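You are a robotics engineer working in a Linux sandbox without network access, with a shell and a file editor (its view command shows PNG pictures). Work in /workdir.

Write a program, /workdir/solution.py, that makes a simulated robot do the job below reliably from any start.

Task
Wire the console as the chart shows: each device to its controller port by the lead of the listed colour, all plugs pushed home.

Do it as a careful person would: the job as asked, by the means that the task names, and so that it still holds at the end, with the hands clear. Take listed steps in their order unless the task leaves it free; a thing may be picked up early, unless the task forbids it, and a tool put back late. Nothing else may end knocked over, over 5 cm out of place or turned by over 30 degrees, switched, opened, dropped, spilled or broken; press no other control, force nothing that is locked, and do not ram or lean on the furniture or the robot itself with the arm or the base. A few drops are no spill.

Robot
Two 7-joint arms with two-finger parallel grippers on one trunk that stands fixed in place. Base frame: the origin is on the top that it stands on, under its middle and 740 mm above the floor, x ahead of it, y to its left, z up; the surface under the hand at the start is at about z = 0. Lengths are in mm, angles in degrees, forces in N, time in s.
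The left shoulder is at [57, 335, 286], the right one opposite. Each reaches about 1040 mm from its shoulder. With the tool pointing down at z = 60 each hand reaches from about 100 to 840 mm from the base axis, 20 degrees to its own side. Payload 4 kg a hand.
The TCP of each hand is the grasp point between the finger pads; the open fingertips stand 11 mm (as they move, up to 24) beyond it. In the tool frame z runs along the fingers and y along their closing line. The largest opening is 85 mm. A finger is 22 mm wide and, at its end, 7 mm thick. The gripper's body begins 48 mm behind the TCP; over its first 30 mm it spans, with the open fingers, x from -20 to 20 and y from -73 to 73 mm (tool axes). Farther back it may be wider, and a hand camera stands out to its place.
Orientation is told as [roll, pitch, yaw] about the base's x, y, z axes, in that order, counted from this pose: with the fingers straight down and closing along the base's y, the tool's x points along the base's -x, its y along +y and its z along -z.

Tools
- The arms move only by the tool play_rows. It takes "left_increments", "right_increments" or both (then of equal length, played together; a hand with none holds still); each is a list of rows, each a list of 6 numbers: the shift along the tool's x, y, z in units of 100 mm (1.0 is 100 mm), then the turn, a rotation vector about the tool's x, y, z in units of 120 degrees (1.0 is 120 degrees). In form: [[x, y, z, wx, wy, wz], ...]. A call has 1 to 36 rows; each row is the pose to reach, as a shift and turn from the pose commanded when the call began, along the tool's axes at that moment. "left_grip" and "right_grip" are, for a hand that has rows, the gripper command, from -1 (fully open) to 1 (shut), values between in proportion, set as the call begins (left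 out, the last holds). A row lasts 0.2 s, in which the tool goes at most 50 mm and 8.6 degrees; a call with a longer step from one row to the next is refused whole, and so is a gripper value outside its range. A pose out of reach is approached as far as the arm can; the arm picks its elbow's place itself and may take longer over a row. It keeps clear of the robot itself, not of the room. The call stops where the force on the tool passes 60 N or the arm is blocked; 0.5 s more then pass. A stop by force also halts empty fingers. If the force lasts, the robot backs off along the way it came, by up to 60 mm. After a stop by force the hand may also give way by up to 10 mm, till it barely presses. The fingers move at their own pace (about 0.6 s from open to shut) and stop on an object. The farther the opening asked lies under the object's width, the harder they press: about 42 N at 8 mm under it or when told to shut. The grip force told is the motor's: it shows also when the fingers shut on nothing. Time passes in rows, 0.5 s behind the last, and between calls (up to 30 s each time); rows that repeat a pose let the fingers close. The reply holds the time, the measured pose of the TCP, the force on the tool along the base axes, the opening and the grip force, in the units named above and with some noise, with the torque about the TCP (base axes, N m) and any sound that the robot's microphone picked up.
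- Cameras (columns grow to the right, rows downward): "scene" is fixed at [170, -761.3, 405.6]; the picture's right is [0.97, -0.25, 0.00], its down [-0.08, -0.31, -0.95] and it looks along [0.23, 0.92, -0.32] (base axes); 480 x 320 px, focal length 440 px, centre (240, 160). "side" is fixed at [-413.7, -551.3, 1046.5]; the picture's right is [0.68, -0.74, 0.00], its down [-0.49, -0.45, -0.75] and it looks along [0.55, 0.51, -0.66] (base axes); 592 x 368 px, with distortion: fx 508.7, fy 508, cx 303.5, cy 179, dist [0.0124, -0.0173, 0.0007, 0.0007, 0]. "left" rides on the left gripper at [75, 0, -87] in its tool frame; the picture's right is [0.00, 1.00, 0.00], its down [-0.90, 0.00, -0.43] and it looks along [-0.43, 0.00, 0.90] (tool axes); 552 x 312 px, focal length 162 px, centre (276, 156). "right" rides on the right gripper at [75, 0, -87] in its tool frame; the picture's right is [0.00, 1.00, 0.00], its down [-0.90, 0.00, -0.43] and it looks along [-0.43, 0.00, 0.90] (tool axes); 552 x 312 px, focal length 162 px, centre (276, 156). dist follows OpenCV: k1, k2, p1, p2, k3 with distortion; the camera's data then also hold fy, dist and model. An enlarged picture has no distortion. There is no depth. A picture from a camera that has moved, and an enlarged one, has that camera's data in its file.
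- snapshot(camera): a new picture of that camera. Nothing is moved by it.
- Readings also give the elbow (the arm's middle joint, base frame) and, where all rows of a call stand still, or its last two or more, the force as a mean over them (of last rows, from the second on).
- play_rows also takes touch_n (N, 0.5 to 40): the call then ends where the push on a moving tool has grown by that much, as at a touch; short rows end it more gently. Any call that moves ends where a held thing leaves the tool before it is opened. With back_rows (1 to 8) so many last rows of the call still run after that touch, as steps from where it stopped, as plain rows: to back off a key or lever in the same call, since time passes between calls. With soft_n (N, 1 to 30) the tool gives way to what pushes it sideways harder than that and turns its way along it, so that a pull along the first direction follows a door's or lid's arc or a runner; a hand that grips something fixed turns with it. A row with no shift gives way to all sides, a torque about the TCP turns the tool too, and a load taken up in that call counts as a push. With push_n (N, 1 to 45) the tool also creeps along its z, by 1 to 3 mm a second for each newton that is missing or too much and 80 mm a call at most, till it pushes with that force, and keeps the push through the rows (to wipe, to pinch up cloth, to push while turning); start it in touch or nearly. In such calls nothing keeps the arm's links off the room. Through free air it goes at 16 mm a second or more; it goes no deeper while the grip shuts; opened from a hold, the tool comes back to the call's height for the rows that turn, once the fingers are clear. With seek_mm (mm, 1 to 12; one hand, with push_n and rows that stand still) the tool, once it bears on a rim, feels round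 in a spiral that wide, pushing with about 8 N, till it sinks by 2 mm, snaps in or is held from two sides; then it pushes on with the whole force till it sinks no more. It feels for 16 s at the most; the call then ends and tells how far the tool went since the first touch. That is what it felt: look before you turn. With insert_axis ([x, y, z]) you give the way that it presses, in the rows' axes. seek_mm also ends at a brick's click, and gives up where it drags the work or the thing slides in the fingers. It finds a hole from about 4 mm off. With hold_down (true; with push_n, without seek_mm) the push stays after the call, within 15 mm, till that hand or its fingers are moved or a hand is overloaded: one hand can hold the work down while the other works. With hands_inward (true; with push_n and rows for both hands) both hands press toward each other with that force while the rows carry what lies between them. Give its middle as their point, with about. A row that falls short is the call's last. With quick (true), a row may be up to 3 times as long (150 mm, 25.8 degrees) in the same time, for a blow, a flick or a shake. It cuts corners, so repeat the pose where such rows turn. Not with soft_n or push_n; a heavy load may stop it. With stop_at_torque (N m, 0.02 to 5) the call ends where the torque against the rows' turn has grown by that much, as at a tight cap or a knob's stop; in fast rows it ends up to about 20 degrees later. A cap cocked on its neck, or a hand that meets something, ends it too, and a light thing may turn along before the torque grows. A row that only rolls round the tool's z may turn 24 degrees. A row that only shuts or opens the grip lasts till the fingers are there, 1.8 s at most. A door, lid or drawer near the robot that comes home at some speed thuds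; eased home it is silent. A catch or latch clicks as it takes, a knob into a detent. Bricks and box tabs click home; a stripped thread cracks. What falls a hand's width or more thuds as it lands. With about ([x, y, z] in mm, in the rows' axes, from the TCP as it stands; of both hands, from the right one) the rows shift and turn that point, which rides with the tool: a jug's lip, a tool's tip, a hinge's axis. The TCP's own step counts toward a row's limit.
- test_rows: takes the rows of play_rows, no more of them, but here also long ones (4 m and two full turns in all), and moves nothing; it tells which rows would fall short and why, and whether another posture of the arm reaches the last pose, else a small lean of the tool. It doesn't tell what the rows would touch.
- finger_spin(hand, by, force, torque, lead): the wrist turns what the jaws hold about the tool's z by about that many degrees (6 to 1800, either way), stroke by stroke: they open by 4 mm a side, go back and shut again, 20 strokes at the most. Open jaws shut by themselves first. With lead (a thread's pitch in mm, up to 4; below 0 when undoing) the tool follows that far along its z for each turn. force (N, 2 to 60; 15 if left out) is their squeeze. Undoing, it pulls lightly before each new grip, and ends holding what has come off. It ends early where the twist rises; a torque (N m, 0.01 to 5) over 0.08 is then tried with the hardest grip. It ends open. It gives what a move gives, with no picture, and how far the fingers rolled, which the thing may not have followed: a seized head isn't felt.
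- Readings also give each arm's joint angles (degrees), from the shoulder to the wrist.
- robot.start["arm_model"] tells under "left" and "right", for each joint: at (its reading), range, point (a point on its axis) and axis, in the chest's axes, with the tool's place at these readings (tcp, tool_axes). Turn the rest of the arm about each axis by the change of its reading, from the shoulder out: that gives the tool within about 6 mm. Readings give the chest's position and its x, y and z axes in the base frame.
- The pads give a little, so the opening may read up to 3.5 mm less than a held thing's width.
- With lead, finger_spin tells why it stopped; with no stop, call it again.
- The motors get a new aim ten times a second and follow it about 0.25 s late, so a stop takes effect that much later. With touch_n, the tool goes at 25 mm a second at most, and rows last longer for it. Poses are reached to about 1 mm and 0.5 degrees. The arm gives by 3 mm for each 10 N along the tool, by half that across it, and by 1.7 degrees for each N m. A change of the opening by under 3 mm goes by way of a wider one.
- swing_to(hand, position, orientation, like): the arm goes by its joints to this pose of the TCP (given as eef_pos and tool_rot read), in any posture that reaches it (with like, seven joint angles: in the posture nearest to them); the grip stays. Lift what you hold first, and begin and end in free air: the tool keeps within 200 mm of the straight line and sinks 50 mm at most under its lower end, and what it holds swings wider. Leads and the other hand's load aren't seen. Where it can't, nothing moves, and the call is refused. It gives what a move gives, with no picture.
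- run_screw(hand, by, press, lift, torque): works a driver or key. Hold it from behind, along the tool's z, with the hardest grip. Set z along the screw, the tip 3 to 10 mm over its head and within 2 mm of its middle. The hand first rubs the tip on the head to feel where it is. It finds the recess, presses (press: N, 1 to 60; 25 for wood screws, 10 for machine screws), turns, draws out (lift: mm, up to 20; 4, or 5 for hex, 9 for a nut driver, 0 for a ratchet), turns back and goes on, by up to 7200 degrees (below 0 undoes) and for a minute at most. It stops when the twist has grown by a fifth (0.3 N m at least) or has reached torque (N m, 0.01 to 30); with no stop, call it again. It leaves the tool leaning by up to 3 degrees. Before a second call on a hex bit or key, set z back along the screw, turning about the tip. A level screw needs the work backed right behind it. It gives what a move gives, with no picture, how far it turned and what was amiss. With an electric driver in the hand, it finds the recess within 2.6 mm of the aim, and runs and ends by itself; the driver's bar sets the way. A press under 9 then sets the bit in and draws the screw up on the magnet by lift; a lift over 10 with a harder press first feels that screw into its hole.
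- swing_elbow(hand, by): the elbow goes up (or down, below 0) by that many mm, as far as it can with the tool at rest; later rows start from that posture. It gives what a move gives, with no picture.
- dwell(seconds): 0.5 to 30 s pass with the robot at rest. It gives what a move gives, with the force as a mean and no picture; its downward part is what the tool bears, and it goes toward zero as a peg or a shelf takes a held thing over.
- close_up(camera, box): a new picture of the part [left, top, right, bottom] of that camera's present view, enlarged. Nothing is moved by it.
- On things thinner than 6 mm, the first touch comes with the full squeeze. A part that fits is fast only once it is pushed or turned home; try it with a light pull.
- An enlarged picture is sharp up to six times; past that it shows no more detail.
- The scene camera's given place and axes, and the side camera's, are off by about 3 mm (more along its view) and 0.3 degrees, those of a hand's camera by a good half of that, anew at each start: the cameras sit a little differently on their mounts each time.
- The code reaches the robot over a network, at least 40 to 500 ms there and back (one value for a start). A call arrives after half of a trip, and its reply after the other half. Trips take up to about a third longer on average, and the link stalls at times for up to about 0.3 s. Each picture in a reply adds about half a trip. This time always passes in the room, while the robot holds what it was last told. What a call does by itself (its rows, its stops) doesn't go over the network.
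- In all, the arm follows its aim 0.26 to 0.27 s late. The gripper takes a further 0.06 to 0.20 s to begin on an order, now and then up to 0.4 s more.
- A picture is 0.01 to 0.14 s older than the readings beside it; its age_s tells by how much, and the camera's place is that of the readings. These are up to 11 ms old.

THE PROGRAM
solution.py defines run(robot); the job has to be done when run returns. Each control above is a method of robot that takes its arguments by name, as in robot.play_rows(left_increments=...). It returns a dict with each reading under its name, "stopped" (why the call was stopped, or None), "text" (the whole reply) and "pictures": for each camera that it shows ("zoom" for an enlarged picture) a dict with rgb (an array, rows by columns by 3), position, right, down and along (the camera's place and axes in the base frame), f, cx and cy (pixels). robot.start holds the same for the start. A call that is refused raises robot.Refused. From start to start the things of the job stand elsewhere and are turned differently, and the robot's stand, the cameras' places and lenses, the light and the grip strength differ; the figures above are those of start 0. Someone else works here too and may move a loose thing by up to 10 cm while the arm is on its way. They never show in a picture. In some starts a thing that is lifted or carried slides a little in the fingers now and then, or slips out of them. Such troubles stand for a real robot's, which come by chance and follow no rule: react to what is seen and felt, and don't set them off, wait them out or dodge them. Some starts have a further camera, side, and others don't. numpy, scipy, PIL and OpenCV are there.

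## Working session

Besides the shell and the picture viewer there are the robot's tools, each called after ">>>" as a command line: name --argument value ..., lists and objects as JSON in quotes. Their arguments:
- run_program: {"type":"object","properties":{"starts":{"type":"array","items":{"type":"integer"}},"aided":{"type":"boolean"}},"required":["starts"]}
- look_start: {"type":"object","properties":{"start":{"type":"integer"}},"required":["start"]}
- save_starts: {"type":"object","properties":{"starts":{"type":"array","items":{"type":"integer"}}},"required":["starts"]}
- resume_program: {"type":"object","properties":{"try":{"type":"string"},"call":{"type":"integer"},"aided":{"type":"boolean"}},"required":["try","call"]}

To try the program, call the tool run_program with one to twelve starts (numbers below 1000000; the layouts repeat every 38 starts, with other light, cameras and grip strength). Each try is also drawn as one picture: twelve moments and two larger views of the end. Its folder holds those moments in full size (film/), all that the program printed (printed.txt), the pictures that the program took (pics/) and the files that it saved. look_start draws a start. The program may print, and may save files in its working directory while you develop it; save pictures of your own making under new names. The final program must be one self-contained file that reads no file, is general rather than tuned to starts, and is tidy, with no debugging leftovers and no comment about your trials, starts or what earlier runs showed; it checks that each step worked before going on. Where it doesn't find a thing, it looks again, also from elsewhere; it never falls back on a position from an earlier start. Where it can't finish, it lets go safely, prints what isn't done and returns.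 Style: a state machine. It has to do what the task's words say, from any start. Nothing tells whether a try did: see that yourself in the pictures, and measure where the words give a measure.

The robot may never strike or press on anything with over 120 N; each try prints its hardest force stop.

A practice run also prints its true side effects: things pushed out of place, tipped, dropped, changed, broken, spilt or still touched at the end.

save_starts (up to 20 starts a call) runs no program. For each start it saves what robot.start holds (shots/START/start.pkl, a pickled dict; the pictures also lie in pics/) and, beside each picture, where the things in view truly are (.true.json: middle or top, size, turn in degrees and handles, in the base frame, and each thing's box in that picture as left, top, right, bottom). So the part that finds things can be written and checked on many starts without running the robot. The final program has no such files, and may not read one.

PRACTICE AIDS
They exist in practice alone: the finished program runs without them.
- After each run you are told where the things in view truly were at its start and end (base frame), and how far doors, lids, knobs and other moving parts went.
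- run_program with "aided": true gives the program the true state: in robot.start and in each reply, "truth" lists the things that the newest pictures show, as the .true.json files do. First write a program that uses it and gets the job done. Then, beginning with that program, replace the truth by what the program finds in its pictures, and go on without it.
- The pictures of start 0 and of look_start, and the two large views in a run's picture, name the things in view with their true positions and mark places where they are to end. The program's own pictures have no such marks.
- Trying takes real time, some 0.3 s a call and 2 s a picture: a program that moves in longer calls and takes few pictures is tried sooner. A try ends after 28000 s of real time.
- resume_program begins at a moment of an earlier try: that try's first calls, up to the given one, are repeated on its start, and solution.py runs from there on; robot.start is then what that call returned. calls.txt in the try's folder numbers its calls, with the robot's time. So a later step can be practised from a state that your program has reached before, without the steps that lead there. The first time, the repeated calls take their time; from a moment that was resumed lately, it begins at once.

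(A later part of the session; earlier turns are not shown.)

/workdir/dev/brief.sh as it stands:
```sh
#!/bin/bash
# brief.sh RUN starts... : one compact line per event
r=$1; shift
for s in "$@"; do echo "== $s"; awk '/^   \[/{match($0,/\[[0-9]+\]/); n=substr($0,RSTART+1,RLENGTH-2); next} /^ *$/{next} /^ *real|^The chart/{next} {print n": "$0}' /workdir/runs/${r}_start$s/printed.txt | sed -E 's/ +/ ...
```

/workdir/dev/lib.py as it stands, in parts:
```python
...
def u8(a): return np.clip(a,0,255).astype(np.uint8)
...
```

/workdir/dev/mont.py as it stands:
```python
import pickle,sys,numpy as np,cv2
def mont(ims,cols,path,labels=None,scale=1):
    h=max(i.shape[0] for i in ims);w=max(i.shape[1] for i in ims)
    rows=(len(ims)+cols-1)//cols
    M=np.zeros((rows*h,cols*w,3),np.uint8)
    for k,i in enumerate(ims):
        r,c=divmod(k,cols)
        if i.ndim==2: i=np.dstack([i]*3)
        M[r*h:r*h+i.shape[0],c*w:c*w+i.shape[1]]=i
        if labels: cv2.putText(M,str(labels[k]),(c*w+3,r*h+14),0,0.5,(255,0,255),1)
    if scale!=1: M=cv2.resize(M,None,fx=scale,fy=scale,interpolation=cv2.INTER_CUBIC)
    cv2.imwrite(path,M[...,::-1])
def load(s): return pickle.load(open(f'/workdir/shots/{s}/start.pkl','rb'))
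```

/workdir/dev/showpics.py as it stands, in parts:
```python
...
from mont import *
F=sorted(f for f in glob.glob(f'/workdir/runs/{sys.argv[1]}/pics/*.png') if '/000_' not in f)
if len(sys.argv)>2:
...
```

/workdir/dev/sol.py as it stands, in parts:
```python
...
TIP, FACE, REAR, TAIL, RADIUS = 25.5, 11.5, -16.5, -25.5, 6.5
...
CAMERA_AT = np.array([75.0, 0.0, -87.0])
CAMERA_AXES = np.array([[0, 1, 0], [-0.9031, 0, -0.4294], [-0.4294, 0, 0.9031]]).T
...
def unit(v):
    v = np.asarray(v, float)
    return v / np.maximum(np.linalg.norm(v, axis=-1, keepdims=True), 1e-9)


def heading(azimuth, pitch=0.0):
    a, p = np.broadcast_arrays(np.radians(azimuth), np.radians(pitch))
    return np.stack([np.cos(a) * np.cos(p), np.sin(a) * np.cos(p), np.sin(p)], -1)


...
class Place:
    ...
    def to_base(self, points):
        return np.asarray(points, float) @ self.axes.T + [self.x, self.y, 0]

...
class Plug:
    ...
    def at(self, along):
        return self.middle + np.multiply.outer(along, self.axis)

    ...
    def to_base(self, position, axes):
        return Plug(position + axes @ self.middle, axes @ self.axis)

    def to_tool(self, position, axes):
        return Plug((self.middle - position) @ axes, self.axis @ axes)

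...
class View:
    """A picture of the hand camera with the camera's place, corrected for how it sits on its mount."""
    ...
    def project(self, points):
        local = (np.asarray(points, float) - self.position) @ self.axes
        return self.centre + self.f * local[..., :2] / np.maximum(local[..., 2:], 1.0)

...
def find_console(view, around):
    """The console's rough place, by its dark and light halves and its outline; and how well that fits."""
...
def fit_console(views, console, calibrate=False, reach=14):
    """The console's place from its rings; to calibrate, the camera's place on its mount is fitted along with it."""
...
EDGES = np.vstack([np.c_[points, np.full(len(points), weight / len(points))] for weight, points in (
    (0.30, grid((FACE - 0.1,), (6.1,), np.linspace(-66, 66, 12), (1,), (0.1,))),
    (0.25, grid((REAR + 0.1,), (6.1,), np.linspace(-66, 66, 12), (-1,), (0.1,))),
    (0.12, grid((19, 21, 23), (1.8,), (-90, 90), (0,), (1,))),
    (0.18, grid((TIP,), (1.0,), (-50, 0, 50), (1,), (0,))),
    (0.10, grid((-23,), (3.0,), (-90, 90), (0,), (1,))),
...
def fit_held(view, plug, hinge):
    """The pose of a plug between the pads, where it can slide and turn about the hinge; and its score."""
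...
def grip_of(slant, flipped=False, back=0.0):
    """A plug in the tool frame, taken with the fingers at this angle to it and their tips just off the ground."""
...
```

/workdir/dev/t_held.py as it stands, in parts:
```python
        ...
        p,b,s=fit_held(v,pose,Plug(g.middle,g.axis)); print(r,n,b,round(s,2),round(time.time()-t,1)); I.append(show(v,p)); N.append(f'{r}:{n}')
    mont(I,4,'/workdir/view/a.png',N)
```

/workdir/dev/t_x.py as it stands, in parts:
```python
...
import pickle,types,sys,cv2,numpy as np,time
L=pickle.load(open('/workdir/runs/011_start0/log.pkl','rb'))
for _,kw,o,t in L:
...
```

```bash
cd /workdir; ls runs | tail -12; df -h /workdir /tmp | cat; free -m; du -sh runs; ls -la runs/012* 2>/dev/null | head -20
```

```text
011_start22
011_start4
011_start6
011_start8
012_start0
012_start1
012_start13
012_start2
012_start22
012_start4
012_start5
012_start6
Filesystem      Size  Used Avail Use% Mounted on
/dev/vda        252G  2.9G   79G   4% /
/dev/vda        252G  2.9G   79G   4% /
               total        used        free      shared  buff/cache   available
Mem:            3987         370        3555          13         296        3616
Swap:              0           0           0
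1.1G	runs
runs/012_start0:
total 180
drwxr-xr-x  4 agent agent  4096 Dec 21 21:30 .
drwxr-xr-x 40 agent agent  4096 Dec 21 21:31 ..
drwxr-xr-x  2 agent agent 24576 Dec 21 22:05 .link
drwxr-xr-x  2 agent agent 12288 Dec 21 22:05 pics
-rw-r--r--  1 agent agent 38867 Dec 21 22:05 printed.txt
-rw-r--r--  1 agent agent 89139 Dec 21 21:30 solution.py

runs/012_start1:
total 172
drwxr-xr-x  4 agent agent  4096 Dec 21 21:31 .
drwxr-xr-x 40 agent agent  4096 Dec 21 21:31 ..
drwxr-xr-x  2 agent agent 20480 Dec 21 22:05 .link
drwxr-xr-x  2 agent agent 12288 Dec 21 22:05 pics
-rw-r--r--  1 agent agent 35767 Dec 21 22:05 printed.txt
-rw-r--r--  1 agent agent 89139 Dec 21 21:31 solution.py

runs/012_start13:
total 172
```

```bash
cd /workdir; for s in 0 1 2 4 5 6 13 22; do ls -la --time-style=full-iso runs/012_start$s/printed.txt | cut -c24-70; tail -n 2 runs/012_start$s/printed.txt | cut -c1-150; done; W=520 dev/brief.sh 012 0 1
```

```text
t 38867 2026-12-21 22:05:15.326867564 +0000 run
   [388] close_up
   [389] t=820.7 (3) swing l [258.4, 17.7, 234.3] F [-0.8, -0.4, -0.2] w 22.4 q [50, -1, -26, 137, 61, 26, 72]
t 35767 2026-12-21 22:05:18.274867535 +0000 run
   [342] close_up
   found [(-443.0, 23.0, 6.0, 71)]
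t 33984 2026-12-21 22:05:01.482867699 +0000 run
   [324] t=836.2 (6) play_ l [376.5, 180.4, 88.4] F [0.8, 0.3, 0.6] w 12.9 q [-12, 39, -3, 124, -56, 50, -21] stopped in row 5 (left hand): the force 
   [325] t=837.2 (2) play_ l [376.2, 180.5, 89.2] F [1.0, -0.4, -0.2] w 12.9 q [-12, 39, -3, 124, -56, 50, -22]
t 24306 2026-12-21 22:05:16.538867552 +0000 run
   [231] t=671.2 (10) swing l [541.1, 442.5, 273.7] F [0.0, -0.6, -0.1] w 13.0 q [-41, 31, -37, 78, 9, 74, 112]
   [232] t=674.8 (6) swing l [529.2, 422.3, 450.1] F [0.5, 0.3, -0.2] w 13.0 q [-19, 13, -36, 79, 41, 83, 102]
t 34343 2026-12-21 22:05:15.982867558 +0000 run
   ring [-0.6  0.1]
   [340] t=779.3 (3) play_ l [387.5, 185.6, 96.2] F [0.4, -0.2, -0.3] w 12.9 q [-1, 49, -26, 91, 5, 74, -30]
t 33308 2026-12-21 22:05:18.370867534 +0000 run
   [318] t=797.3 (9) swing l [343.9, 286.9, 350.3] F [0.0, -0.2, -0.8] w 12.7 q [-19, 6, 4, 103, -29, 92, -52]
   [319] t=800.3 (8) swing l [387.7, 93.0, 280.5] F [0.3, 0.3, 0.1] w 12.7 q [11, 20, 0, 97, -34, 78, -59]
t 36731 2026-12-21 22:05:19.542867523 +0000 run
   console 0.63 6 1.3
   [367] t=799.5 (6) swing l [235.0, 50.7, 242.2] F [0.1, -0.1, 0.4] w 21.6 q [94, 2, -2, 136, 57, 51, 38]
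t 34907 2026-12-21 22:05:17.878867539 +0000 run
   [334] t=755.9 (4) play_ l [435.5, 351.0, 23.8] F [-1.2, -0.2, 0.2] w 25.8 q [-74, 69, -42, 123, -36, 21, 146]
   [335] t=757.3 (4) play_ l [435.5, 351.0, 23.8] F [0.1, 0.5, -0.1] w 12.7 q [-74, 69, -42, 123, -36, 21, 145]
== 0
| console 0.78 2 0.8 | found [(-257.0, -28.0, 6.0, 11), (-265.0, 6.0, 6.0, 13)]
25: T white at [-265 6] slant 35 cost 137 True 13.0 | near 0.86 [0 0.7] 2.0 | landing READY LAMP [160 -200] -68 | side 180 cost 57 | rings 7 | gauge 0.56 [-1.5 0.2 0.4] -4 | ring [-0.8 -0.3] | depth 13.4 [0.8 -0.7] 3.6 True | HOME READY LAMP. | found [(192.0, -172.0, 6.0, -72)]
55: T white at [192 -172] slant 50 cost 274 True 13.0 | near 0.93 [-0.5 0.3] 4.0 | side 180 cost 117 | rings 4 | gauge 0.6 [-0.9 0.7 1.9] -3 | ring [-0.8 -0.9] | depth 13.9 [0.1 -0.3] 5.8 True | HOME OUT 3. | console 0.78 2 0.8 | found [(-240.0, -95.0, 6.0, 24), (-255.0, -64.0, 6.0, 25)]
79: T red at [-240 -95] slant 110 cost 54 False 13.0 | near 1.0 [-0 -2.3] 1.0 | laying True [-320 -20] 3 | found [(-313.0, -16.0, 6.0, 39), (-284.0, -65.0, 6.0, 9)]
93: T red at [-284 -65] slant 35 cost 120 True 13.0 | near 1.0 [0.8 -0.1] 0.0 | landing OUT 1 [-260 -60] -176 | side 75 cost 107 | rings 7 | gauge 0.75 [-0.4 -0.2 0.4] -2 | ring [0.1 -0.8] | depth 13.9 [-0.5 0.2] 4.7 True | HOME OUT 1. | Unplugging the lead, as a test. | side 75 cost 161 | landing OUT 1 [160 -240] -55 | side 135 cost 24 | rings 5 | gauge 0.74 [-1.1 0.6 0.9] -2 | ring [-0.1 -0.5] | depth 14.6 [0.4 -0.4] 4.7 True | HOME OUT 1. | found [(201.0, -273.0, 6.0, -61)]
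140: T red at [201 -273] slant 35 cost 227 True 13.0 | near 1.0 [0.6 -1] 0.0 | side -105 cost 118 | rings 1 | gauge 0.74 [-0.5 -0.3 1.6] -3 | ring {} | swept False | depth 13.6 [0.1 0.3] 3.9 True | HOME BUZZER. | console 0.77 2 0.8 | found [(-226.0, -161.0, 6.0, 14), (-218.0, -195.0, 6.0, 13)]
170: T yellow at [-226 -161] slant 130 cost 187 False 13.0 | near 0.99 [-0.3 -1.8] 0.0 | laying True [-260 -100] -17 | found [(-221.0, -193.0, 6.0, -20), (-255.0, -96.0, 6.0, -7)]
184: T yellow at [-255 -96] slant 35 cost 125 True 13.0 | near 0.98 [1 0.3] 1.0 | landing GUARD SWITCH [-300 -40] -161 | side -60 cost 109 | rings 5 | gauge 0.72 [-1.8 -1.4 1.7] -3 | ring [-0.2 -0.5] | depth 13.5 [0.2 0] 4.4 True | HOME GUARD SWITCH. | found [(-308.0, -20.0, 6.0, 173)]
212: T yellow at [-308 -20] slant 42 cost 220 True 13.0 | near 1.0 [0.3 0.2] 1.0 | side 120 cost 61 | rings 4 | gauge 0.75 [-0.1 0.4 0.2] -2 | ring [0.1 -0.9] | depth 13.6 [-0.2 -0.6] 4.2 True | HOME IN 4. | console 0.73 2 0.8 | found [(-290.0, 227.0, 6.0, 31), (-272.0, 198.0, 6.0, 33)]
239: T blue at [-272 198] slant 35 cost 154 True 13.0 | near 1.0 [0.9 2.4] 1.0 | landing IN 1 [-360 -140] -156 | side 30 cost 25 | rings 4 | gauge 0.74 [-1.7 -1.4 0.2] -2 | ring [-0.8 -0.8] | depth 13.4 [-0.8 -0.2] 5.1 True | HOME IN 1. | found [(-336.0, -152.0, 6.0, -164)]
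285: T blue at [-336 -152] slant 35 cost 203 True 13.0 | near 1.0 [0.4 0.2] 1.0 | side -165 cost 98 | rings 1 | gauge 0.78 [-1 0.5 1.9] -2 | ring [-0.4 -0.2] | depth 13.9 [-0 0.2] 2.9 True | HOME CUBE SENSOR. | console 0.72 2 0.8 | found [(-252.0, 45.0, 6.0, 3), (-257.0, 80.0, 6.0, 10)]
313: T green at [-252 45] slant 35 cost 279 True 13.0 | near 1.0 [0.8 0.1] 0.0 | landing IN 2 [-320 -140] -156 | side 75 cost 64 | rings 2 | gauge 0.76 [0.6 -0.5 0.8] -1 | ring [-0 -1] | depth 13.8 [-1.4 -0.5] 3.8 True | HOME IN 2. | found [(-304.0, -167.0, 6.0, -159)]
362: T green at [-304 -167] slant 42 cost 151 True 13.0 | near 1.0 [0.1 -0.4] 1.0 | side 180 cost 36 | rings 2 | gauge 0.77 [0.1 0.7 0.9] -1 | ring [0.6 -0.3] | depth 13.8 [0.4 -0.9] 4.3 True | HOME START BUTTON.
== 1
| console 0.71 6 0.2 | found [(-228.0, 3.0, 6.0, 1), (-228.0, 38.0, 6.0, -1)]
24: T white at [-228 3] slant 35 cost 131 True 13.0 | near 0.93 [-0.3 -0.4] 4.0 | landing READY LAMP [160 -200] -68 | side -165 cost 81 | rings 7 | gauge 0.58 [0.6 0.7 1.3] -3 | ring [-0.2 -0.1] | depth 15.1 [-0.1 -0.3] 6.1 True | HOME READY LAMP. | found [(183.0, -182.0, 6.0, -101)]
53: T white at [183 -182] slant 50 cost 322 True 13.0 | near 0.93 [-0.4 -0.1] 1.0 | side 165 cost 145 | rings 4 | gauge 0.52 [-0.2 0.2 1.5] -2 | ring [-0.2 0] | depth 18.1 [-1.1 0.9] 4.5 True | HOME OUT 3. | console 0.74 6 0.2 | found [(-226.0, -39.0, 6.0, -7), (-231.0, -73.0, 6.0, -8)]
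77: T red at [-226 -39] slant 35 cost 133 True 13.0 | near 1.0 [0.1 -0.3] 0.0 | landing BUZZER [140 -220] -86 | side -165 cost 144 | rings 2 | gauge 0.68 [0.9 0.8 2.1] -2 | ring [-0.4 -0.3] | depth 14.6 [-1 0.4] 3.9 True | HOME BUZZER. | Unplugging the lead, as a test. | side 180 cost 169 | landing OUT 1 [-240 -20] 176 | side -75 cost 59 | rings 8 | gauge 0.65 [5.5 1.6 -5.8] 20 | side -60 cost 108 | ring [0.4 -0.2] | depth 15.7 [1.4 0.7] 6.6 False | gauge 0.59 [-5.5 -0.7 10.6] -19 | side -75 cost 52 | ring [0.2 -0.
151: !! 'push': the plug didn't go home in OUT 1. | laying True [-340 -80] 174 | found [(-335.0, -81.0, 6.0, 173), (-255.0, -54.0, 6.0, -24)]
160: T red at [-255 -54] slant 35 cost 104 True 13.0 | near 1.0 [-0 -0] 0.0 | landing OUT 1 [-260 -80] -172 | side -90 cost 95 | rings 10 | gauge 0.8 [0.4 1.4 1.4] -2 | ring [-0 -0.1] | depth 14.3 [0.6 -0.4] 3.4 True | HOME OUT 1. | found [(-261.0, -28.0, 6.0, 103)]
186: T red at [-261 -28] slant 110 cost 54 False 13.0 | near 1.0 [0.7 0.2] 1.0 | laying True [100 -160] 114 | found [(101.0, -172.0, 6.0, 174)]
202: T red at [101 -172] slant 90 cost 182 False 13.0 | near 1.0 [0.6 1.1] 1.0 | laying True [180 -280] -66 | found [(175.0, -274.0, 6.0, -100)] | Unplugging the lead, as the hand has no room at the red plug. | side 120 cost 172 | landing OUT 1 [140 -300] -66 | side 135 cost 27 | rings 5 | gauge 0.65 [-1.1 -0.3 -0.1] -2 | ring [-0.5 -0.2] | depth 14.2 [0.1 0.8] 4.2 True | HOME OUT 1. | found [(97.0, -260.0, 6.0, 24)]
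241: T red at [97 -260] slant 110 cost 121 False 13.0 | near 0.95 [0.5 0.3] 1.0 | laying True [140 -140] 94 | found [(138.0, -138.0, 6.0, 93)]
260: T red at [138 -138] slant 35 cost 315 True 13.0 | near 1.0 [-0.2 -0.7] 1.0 | side -165 cost 156 | rings 2 | gauge 0.69 [0 0.9 -0] -1 | ring [-0.2 -0.1] | depth 14.5 [-1.3 0.4] 3.4 True | HOME BUZZER. | console 0.72 6 0.3 | found [(-206.0, -175.0, 6.0, -16), (-215.0, -209.0, 6.0, -16)]
285: T yellow at [-206 -175] slant 130 cost 314 False 13.0 | near 1.0 [0.3 0.3] 1.0 | laying True [-260 -80] -26 | found [(-220.0, -204.0, 6.0, -23), (-251.0, -76.0, 6.0, 2)]
299: T yellow at [-251 -76] slant 130 cost 103 False 13.0 | near 1.0 [0.4 1] 0.0 | laying True [-300 -20] -6 | found [(-295.0, -15.0, 6.0, 42)]
313: T yellow at [-295 -15] slant 110 cost 57 False 13.0 | near 1.0 [0.2 0.2] 0.0 | laying True [-380 -0] 14 | found [(-378.0, 4.0, 6.0, 62)]
327: T yellow at [-378 4] slant 110 cost 52 False 13.0 | near 1.0 [0.2 0.1] 0.0 | laying True [-440 20] 34
338: !! 'lay_down': the yellow plug has been laid down often. | found [(-443.0, 23.0, 6.0, 71)]
```

```bash
cd /workdir; sed -i 's/s\/Taking \/T \/'"'"'/s\/Taking \/T \/; s\/, 6.0,\/,\/g; s\/\\.0,\/\/g; s\/ True 13.0\/\/; s\/ cost \/ c\/g; s\/^([0-9]+:) (rings|near [01]|ring \\[).*\/\\1\/'"'"'/' dev/brief.sh; cat dev/brief.sh | tail -1 | cut -c200-500;  W=520 dev/brief.sh 012 2 4 5 | sed -E 's/( \|)+/ |/g'; ls runs/012_start0/pics | head -8; cat runs/012_start0/pics/0[3-4]*.json | head -c 600
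```

```text
d.txt | sed -E 's/ +/ /g; s/\. / /g; s/\.\]/]/g; s/\[ /[/g; s/ \]/]/g; s/Setback in /!! /; s/The (.*) plug is home in/HOME/; s/Taking /T /; s/, 6.0,/,/g; s/\.0,//g; s/ True 13.0//; s/ cost / c/g; s/^([0-9]+:) (rings|near [01]|ring \[).*/\1/' | awk '{if ($2 ~ /^(T|!!)/) printf "\n%s",$0; else {$1=""; 
== 2
| console 0.73 4 0.5 | found [(-227 4 4), (-231 39 7)]
25: T white at [-227 4] slant 35 c139 | landing READY LAMP [300 -20] -14 | side 180 c49 | gauge 0.6 [-2.4 -0.9 -0.3] -3 | depth 13.7 [1.4 -0.1] 3.6 True | HOME READY LAMP. | found [(331 -25 -16)]
50: T white at [331 -25] slant 35 c168 | side 120 c95 | gauge 0.49 [-4.6 -0.2 1.1] -5 | depth 15.4 [2.6 -1.9] 2.8 True | HOME OUT 3. | console 0.74 5 0.5 | found [(-262 -41 9), (-257 -75 8)]
75: T red at [-262 -41] slant 35 c125 | landing BUZZER [340 -80] -29 | side 90 c100 | gauge 0.76 [0.9 1.2 -0.5] 8 | side -45 c176 | depth 9.8 [-2.1 -0.3] 5.9 False | gauge 0.76 [-0.1 -1.9 -1.2] -5 | swept False | depth 14.4 [-1.9 -0.4] 5.1 True | HOME BUZZER. | Unplugging the lead, as a test. | side 90 c178 | landing BUZZER [320 -140] -43 | side 90 c81 | gauge 0.68 [3.6 1.3 -1.7] 13 | side -45 c188 | depth 7.6 [0.5 0.7] 4.7 False | gauge 0.79 [-0.8 -1.6 1.6] -9 | side 90 c122 | ring {} | swept False | d
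157: T red at [312 -123] slant 35 c175 | side 150 c78 | gauge 0.75 [-3.2 -0.1 -0.6] -2 | depth 13.1 [0.8 0.2] 3.3 True | HOME OUT 1. | console 0.71 4 0.5 | found [(-242 -151 19), (-254 -118 19)]
184: T yellow at [-254 -118] slant 35 c158 | landing GUARD SWITCH [-300 -20] -166 | side -15 c55 | gauge 0.68 [-0.1 -0.1 -0.9] -1 | depth 13.8 [-0.9 -1.1] 3.8 True | HOME GUARD SWITCH. | found [(-321 -18 -149)]
208: T yellow at [-321 -18] slant 35 c128 | side 120 c34 | gauge 0.74 [-0.8 0.5 2] -2 | depth 13.7 [-0.3 -1.4] 3.1 True | HOME IN 4. | console 0.67 5 0.5 | found [(-244 202 -11), (-237 236 -9)]
234: T blue at [-244 202] slant 50 c420 | landing CUBE SENSOR [-240 -20] -166 | side -15 c171 | gauge 0.7 [-2.2 0.7 0.9] -2 | depth 3.8 [-2.6 -6.2] 0.9 False | gauge 0.63 [7 -0.6 -13.2] 27
257: !! 'gauge': there is no free way for the arm. | laying True [-280 180] 19 | found [(-286 178 24)]
268: T blue at [-286 178] slant 35 c112 | landing IN 1 [-320 -200] -139 | side 30 c26 | gauge 0.76 [-0.2 1.5 -0.3] -1 | depth 14.9 [-0.9 -1.5] 3.8 True | HOME IN 1. | found [(-289 -192 -149)]
292: T blue at [-289 -192] slant 130 c122 False 13.0 | laying True [-340 -80] -141 | found [(-342 -83 -156)]
306: T blue at [-342 -83] slant 35 c283 | side 90 c92 | gauge 0.69 [3.4 1 0.6] 9 | side 180 c186 | ring {}
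== 4
| console 0.67 5 0.3 | found [(-254 -8 4), (-257 26 3)]
26: T white at [-254 -8] slant 35 c126 | landing OUT 3 [320 -140] -24 | side 135 c29 | gauge 0.61 [0.3 1.5 -0.4] -2 | depth 14.0 [1.1 1.3] 3.8 True | HOME OUT 3. | found [(355 -152 -27)]
51: T white at [355 -152] slant 35 c137 | side 180 c77 | gauge 0.59 [-0.8 1.8 1.3] 0 | depth 14.6 [-1.1 0.5] 4.2 True | HOME READY LAMP. | console 0.68 5 0.3 | found [(-282 -71 -4), (-284 -42 -5)]
76: T red at [-284 -42] slant 35 c304 | landing BUZZER [320 -120] -39 | side -15 c126 | gauge 0.72 [0.5 -0.8 0.9] -1 | ring {} | swept False | depth 14.8 [0.8 -0] 3.2 True | HOME BUZZER. | Unplugging the lead, as a test. | side 180 c199
111: !! 'pull_out': the red plug slipped out of the fingers. | found [(-243 -149 -58)]
121: !! 'approach': a swing ended early: None. | found [(-263 -103 -45)]
128: T red at [-263 -103] slant 35 c610 |
129: !! 'take': the red plug isn't where it was seen. | found [(-288 -157 -31)]
134: T yellow at [-288 -157] slant 50 c781 | landing GUARD SWITCH [-40 -220] -85 | side 180 c84 | side 180 c93 | gauge 0.65 [-1.3 1.6 2.8] -3 | ring {} | swept False | depth 49.5 [-3.5 0.8] 10.9 False | gauge 0.6 [-11.8 -0.5 2.8] -25 | side 105 c30 | ring {} | swept False | depth 45.9 [-4.8 -4.9] 0.4 False | gauge 0.41 [-7 -0.4 0.7] -14 | ring {} | swept False | depth 65.2 [5.9 -8.3] 5.4 False
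194: !! 'push': the plug didn't go home in GUARD SWITCH. | laying True [-380 -200] -50 | found [(-387 -187 113)]
203: T yellow at [-387 -187] slant 110 c478 False 13.0 |
205: !! 'take': the hand was stopped on its way to the plug. | found [(-388 -187 113)]
210: T yellow at [-388 -187] slant 130 c409 False 13.0 |
212: !! 'take': the hand was stopped on its way to the plug. | found [(-388 -187 113)]
217: T yellow at [-388 -187] slant 110 c516 False 13.0 |
219: !! 'take': the hand was stopped on its way to the plug. | found [(-298 215 21), (-287 182 20)]
224: T blue at [-287 182] slant 35 c229 | landing CUBE SENSOR [260 -20] -13
== 5
| console 0.74 2 0.3 | found [(-247 46 -8), (-243 80 -7)]
25: T white at [-247 46] slant 35 c128 | landing READY LAMP [220 -180] -54 | side -105 c112 | gauge 0.68 [2.2 0.6 0.1] -3 | depth 18.3 [3.4 -0.1] 9.4 True | HOME READY LAMP. | found [(244 -157 -71)]
57: T white at [244 -157] slant 42 c205 | side 120 c127 | gauge 0.68 [-1.3 -1 1.2] -1 | depth 17.0 [-2.7 0.3] 3.3 True | HOME OUT 3. | console 0.75 2 0.2 | found [(-324 0 -13), (-316 34 -12)]
91: T red at [-324 0] slant 35 c103 | landing BUZZER [240 -180] -62 | side -165 c128 | gauge 0.7 [1 -0.9 1.2] -2 | depth 18.2 [-0.5 0.3] 9.1 True | HOME BUZZER. | Unplugging the lead, as a test. | side 180 c162 | landing BUZZER [180 -220] -78 | side -165 c132 | gauge 0.67 [-1.4 -0.8 1.1] -4 | depth 21.1 [-0.2 -0.2] 6.7 True | HOME BUZZER. | found [(184 -197 -94)]
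139: T red at [184 -197] slant 42 c132 | side 150 c35 | gauge 0.73 [-0.8 -1 1.8] -2 | depth 7.4 [-0.5 5] 1.4 False | gauge 0.68 [5.4 -0.3 -13.2] 29
162: !! 'gauge': there is no free way for the arm. | laying True [320 -160] -56 | found [(317 -155 -39)]
172: T red at [317 -155] slant 35 c154 | side 150 c81 | gauge 0.54 [7.5 -1.5 -3.4] 25 | depth 16.2 [-1.2 0.5] 4.4 True | HOME OUT 1. | console 0.74 2 0.3 | found [(-276 -98 -19), (-265 -64 -19)]
197: T yellow at [-276 -98] slant 35 c146 | landing GUARD SWITCH [-320 -20] -167 | side -15 c106 | gauge 0.68 [-0.5 1.6 2.5] -2 | depth 18.9 [-0.2 1.2] 5.2 True | HOME GUARD SWITCH. | found [(-347 -0 170)]
221: T yellow at [-347 -0] slant 35 c194 | side 120 c81 | gauge 0.76 [-1.3 -1 0] -2 | ring {} | swept False | depth 15.4 [-1.2 1.8] 3.9 True | HOME IN 4. | console 0.7 1 0.3 | found [(-260 245 16), (-269 279 14)]
254: T blue at [-260 245] slant 35 c305 | landing IN 1 [-380 0] 171 | side -30 c30 | gauge 0.72 [-0.1 1.2 1.5] -2 | depth 18.6 [1 -1] 5.6 True | HOME IN 1. | found [(-375 -12 168)]
292: T blue at [-375 -12] slant 30 c321 | side -90 c76 | gauge 0.77 [0.1 0.8 0.3] 0 | depth 16.4 [-1.6 -0.3] 3.9 True | HOME CUBE SENSOR. | console 0.67 2 0.5 | found [(-263 149 -8), (-268 115 -8)]
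322: T green at [-268 115] slant 35 c207 | landing START BUTTON [-340 -80] -151 | side 90 c118 | gauge 0.8 [-0.6 -0.7 2.1] -2 |
000_left.json
000_left.png
000_right.json
000_right.png
000_scene.json
000_scene.png
000_side.json
000_side.png
{"position": [355.1, 300.7, 184.0], "right": [-1.0, 0.0074, 0.0018], "down": [0.0056, 0.8719, -0.4897], "along": [-0.0052, -0.4897, -0.8719], "f": 845.9, "cx": 274.7, "cy": 175.9, "age_s": 0.123}{"position": [356.4, 238.4, 209.0], "right": [-0.9985, 0.054, 0.0021], "down": [0.0459, 0.8686, -0.4933], "along": [-0.0285, -0.4925, -0.8699], "f": 567.7, "cx": 276.0, "cy": 54.9, "age_s": 0.096}{"position": [-413.7, -551.3, 1046.5], "right": [0.675, -0.7378, 0.0], "down": [-0.4869, -0.4454, -0.7513], "along": [0.5544, 0.5072, -0.6599], "f": 730.1, "cx": 252.5, "cy": 126.3, "age_s": 0.127}{"position":
```

```bash
cd /workdir; sed -n '/Unplugging/,/\[122\]/p' runs/012_start4/printed.txt | cut -c1-230 | sed -E 's/ q \[[^]]*\]//'; ls runs/012_start4/pics | grep -c png; ls runs/012_start4/pics | grep png | sed -n 30,60p | tr '\n' ' '
```

```text
Unplugging the lead, as a test.
   [105] t=282.1 (4) swing l [413.3, 20.6, 227.7] F [0.5, -0.3, -0.4] w 21.5
   [106] t=285.6 (3) swing l [419.3, 51.0, 175.0] F [0.2, 0.0, 0.2] w 21.5
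   side 180 cost 199
   [107] t=287.4 (3) play_ l [419.5, 76.4, 115.7] F [-0.3, -0.2, 0.7] w 21.5
   [108] t=290.9 (12) play_ l [418.9, 51.5, 80.3] F [-0.1, 0.0, 1.4] w 21.5
   [109] t=296.9 (23) play_ l [418.7, 51.7, 79.9] F [-1.2, -1.0, 2.3] w 13.1
   [110] t=299.2 (9) play_ l [420.0, 51.0, 100.1] F [0.4, -0.5, -0.1] w 2.8 heard: pop
   [111] t=300.8 (6) play_ l [418.6, 51.6, 176.4] F [-0.4, 0.6, -0.7] w 2.8 heard: pop
Setback in 'pull_out': the red plug slipped out of the fingers.
   [112] t=306.2 (18) swing l [357.4, 51.2, 232.7] F [-1.1, -0.5, 0.8] w 2.8
   [113] close_up
   [114] t=311.6 (14) swing l [362.3, 363.1, 279.1] F [-2.6, -11.9, -7.8] w 2.8
   [115] t=314.7 (10) swing l [425.5, 361.7, 281.0] F [-6.5, -11.2, -9.8] w 2.8
   [116] t=328.6 (55) swing l [319.0, 481.2, 281.6] F [-2.9, -10.1, -8.0] w 2.8
   [117] t=331.9 (11) swing l [361.1, 549.1, 268.1] F [-4.8, -10.3, -6.9] w 2.8
   [118] t=337.3 (18) swing l [314.7, 487.7, 274.9] F [0.5, -0.2, 0.0] w 2.8
   [119] t=342.3 (16) swing l [267.3, 426.0, 282.6] F [0.1, 0.0, 0.9] w 2.8
   [120] close_up
   found [(-243.0, -149.0, 6.0, -58)]
   [121] t=350.9 (27) swing l [298.9, 446.6, 78.9] F [1.2, 4.7, 33.1] w 2.8
Setback in 'approach': a swing ended early: None.
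   [122] t=354.6 (13) play_ l [299.0, 446.8, 79.9] F [0.1, 0.8, 2.7] w 21.6
103
085_zoom.png 087_zoom.png 088_zoom.png 089_zoom.png 093_zoom.png 103_zoom.png 104_zoom.png 106_zoom.png 109_zoom.png 114_zoom.png 117_zoom.png 119_zoom.png 121_zoom.png 123_zoom.png 126_zoom.png 128_zoom.png 130_zoom.png 131_zoom.png 132_zoom.png 135_zoom.png 141_zoom.png 157_zoom.png 159_zoom.png 161_zoom.png 163_zoom.png 166_zoom.png 168_zoom.png 170_zoom.png 172_zoom.png 173_zoom.png 176_zoom.png 
```

```bash
cd /workdir/dev; cat > pp.py <<'E'
# pp.py RUN_START:lo-hi ... pictures from the pics folder (by its own numbers)
import sys,glob,cv2
from mont import mont
I=[];N=[];cols=4;W=480
for a in sys.argv[1:]:
    if a.startswith('cols='): cols=int(a[5:]); continue
    if a.startswith('w='): W=int(a[2:]); continue
    r,ns=a.split(':')
    for n in ns.split(','):
        lo,hi=map(int,n.split('-')) if '-' in n else (int(n),int(n))
        for f in sorted(glob.glob('/workdir/runs/'+r.replace('_','_start')+'/pics/*.png')):
            k=int(f.split('/')[-1].split('_')[0])
            if lo<=k<=hi:
                i=cv2.imread(f)[...,::-1]; I.append(cv2.resize(i,(W,int(W*i.shape[0]/i.shape[1])),interpolation=cv2.INTER_AREA)); N.append(f'{r[4:]}:{k}')
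mont(I,cols,'/workdir/view/a.png',N)
E
python pp.py 012_4:104-163
```

```text
(no output)
```

View /workdir/view/a.png

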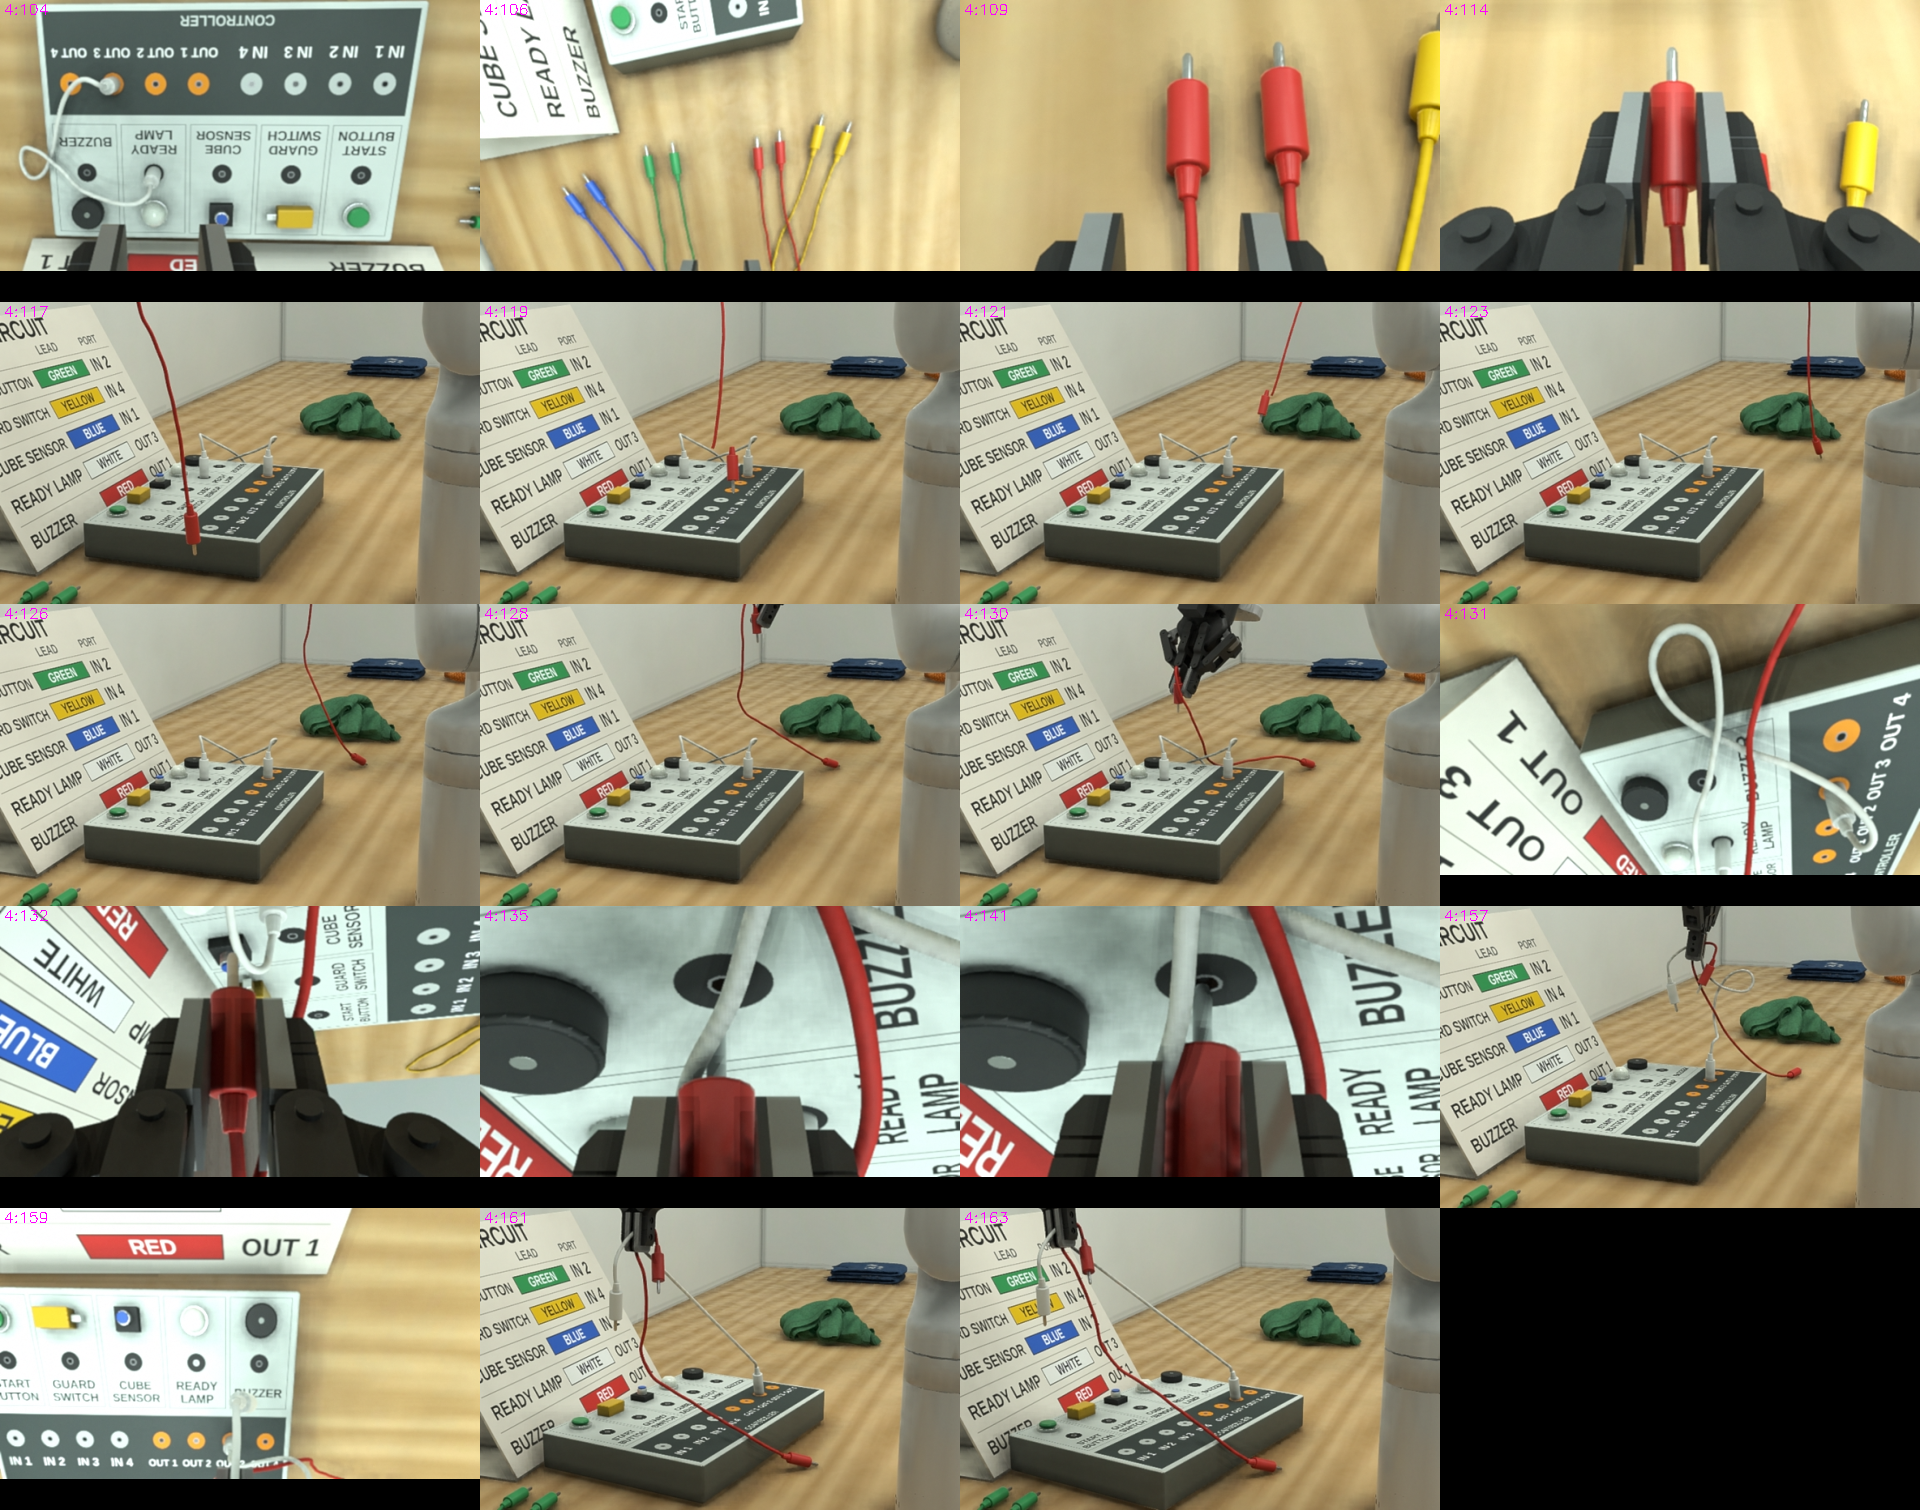

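```bash
cd /workdir/dev; cat > held_set.py <<'E'
# collects the in-hand pictures of run 012 from its pics folders
import re,glob,pickle,sys,json
from lib import *
def pic(d,k):
    f=[x for x in glob.glob(f'{d}/pics/{k:03d}_*.png')][0]; p=json.load(open(f[:-4]+'.json')); p['rgb']=cv2.imread(f)[...,::-1].copy(); return p
def tool(p):
    ax=Rotation.from_matrix(np.column_stack([p[n] for n in('right','down','along')])@CAMERA_AXES.T).as_matrix(); return np.array(p['position'])-ax@CAMERA_AT,ax
out=[]
for d in sorted(glob.glob('/workdir/runs/012_start*')):
    r=d.split('/')[-1]; T=open(d+'/printed.txt').read().split('\n'); k=0; K=[]; mount=None; shots=0
    for i,l in enumerate(T):
        m=re.match(r'   \[(\d+)\]',l)
        if m:
            k+=1; n=int(m[1])
            if 'close_up' in l or 'snapshot' in l:
                K.append(k); shots+=1
                if shots==2 and mount is not None and direct: out.append(dict(run=r,n=n,col=col,slant=slant,back=0,pic=pic(d,k),mount=mount,kind='lift',res='',take=take))
            w=re.search(r' w ([\d.]+)',l)
            if 'swing l' in l and float(w[1])<15: k+=1
        if l.startswith('The chart says'):
            V=[View(pic(d,j),np.zeros(6),np.full(3,200.)) for j in K]
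            c,_=find_console(V[0],(330,90)); c,_=fit_console(V[:1],c); c,mount=fit_console([V[j] for j in(-6,-5,-2,-1)],c,True); direct=False; print(r,mount)
        m=re.match(r'Taking (\w+) .* slant (\d+)',l)
        if m: col,slant,back,shots,direct,take=m[1],int(m[2]),0,0,'True' in l,n
        if l.startswith('Unplugging'): slant,back,take=35,4,n
        if l.startswith('   gauge '):
            dep=next((x for x in T[i:] if x.startswith('   depth')),'')
            out.append(dict(run=r,n=n,col=col,slant=slant,back=back,pic=pic(d,k),mount=mount,kind='hover',res=dep.strip(),old=l.strip(),take=take))
for o in out: o['pose']=tool(o['pic'])
pickle.dump(out,open('/workdir/dev/held012.pkl','wb')); print(len(out))
E
python held_set.py; cat > t_held.py <<'E'
from lib import *
import sys
H=pickle.load(open('/workdir/dev/held012.pkl','rb'))
def pts(view,p):
    side=unit(np.cross(p.axis,p.middle-view.position)); A=np.stack([p.axis,np.cross(p.axis,side),side])
    s,r,a=EDGES.T[:3]; return p.middle+(heading(a)[:,[2,0,1]]*r[:,None]+np.outer(s,[1,0,0]))@A
def show(v,p,Z=2,dots=True):
    im=cv2.resize(u8(255*(v.rgb/255)**0.7),None,fx=Z,fy=Z,interpolation=cv2.INTER_CUBIC)
    P=v.project(pts(v,p))
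    for q in P if dots else (): cv2.circle(im,tuple(np.int32((q*Z+(Z-1)/2)*16)),16,(255,0,255),-1,16,4)
    x=int(P[:,0].mean()); return im[Z*20:Z*300,Z*(x-45):Z*(x+45)]
def fit(o):
    v=View(o['pic'],o['mount'],np.full(3,200.)); g=grip_of(o['slant'],back=o['back'])
    p,s=fit_held(v,g.to_base(*o['pose']),o['pose'][1][:,1]); t=p.to_tool(*o['pose'])
    return v,p,s,t.at(TIP)-g.at(TIP),np.degrees(np.arctan2(t.axis[0],t.axis[2]))-o['slant']
if __name__=='__main__':
    I=[];N=[]
    for o in H:
        v,p,s,d,a=fit(o)
        if (abs(a)>5 or s<0.56):
            print(o['run'][9:],o['n'],o['kind'],o['col'],o['slant'],round(s,2),d,round(a),o['res']); I.append(show(v,p)); N.append(f"{o['run'][9:]}:{o['n']} {a:.0f} {s:.2f}")
    mont(I,11,'/workdir/view/a.png',N)
E
python t_held.py
```

```text
Traceback (most recent call last):
  File "/workdir/dev/held_set.py", line 21, in <module>
    V=[View(pic(d,j),np.zeros(6),np.full(3,200.)) for j in K]
            ~~~^^^^^
  File "/workdir/dev/held_set.py", line 5, in pic
    f=[x for x in glob.glob(f'{d}/pics/{k:03d}_*.png')][0]; p=json.load(open(f[:-4]+'.json')); p['rgb']=cv2.imread(f)[...,::-1].copy(); return p
      ~~~~~~~~~~~~~~~~~~~~~~~~~~~~~~~~~~~~~~~~~~~~~~~~~^^^
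IndexError: list index out of range
Traceback (most recent call last):
  File "/workdir/dev/t_held.py", line 3, in <module>
    H=pickle.load(open('/workdir/dev/held012.pkl','rb'))
                  ~~~~^^^^^^^^^^^^^^^^^^^^^^^^^^^^^^^^^
FileNotFoundError: [Errno 2] No such file or directory: '/workdir/dev/held012.pkl'
```

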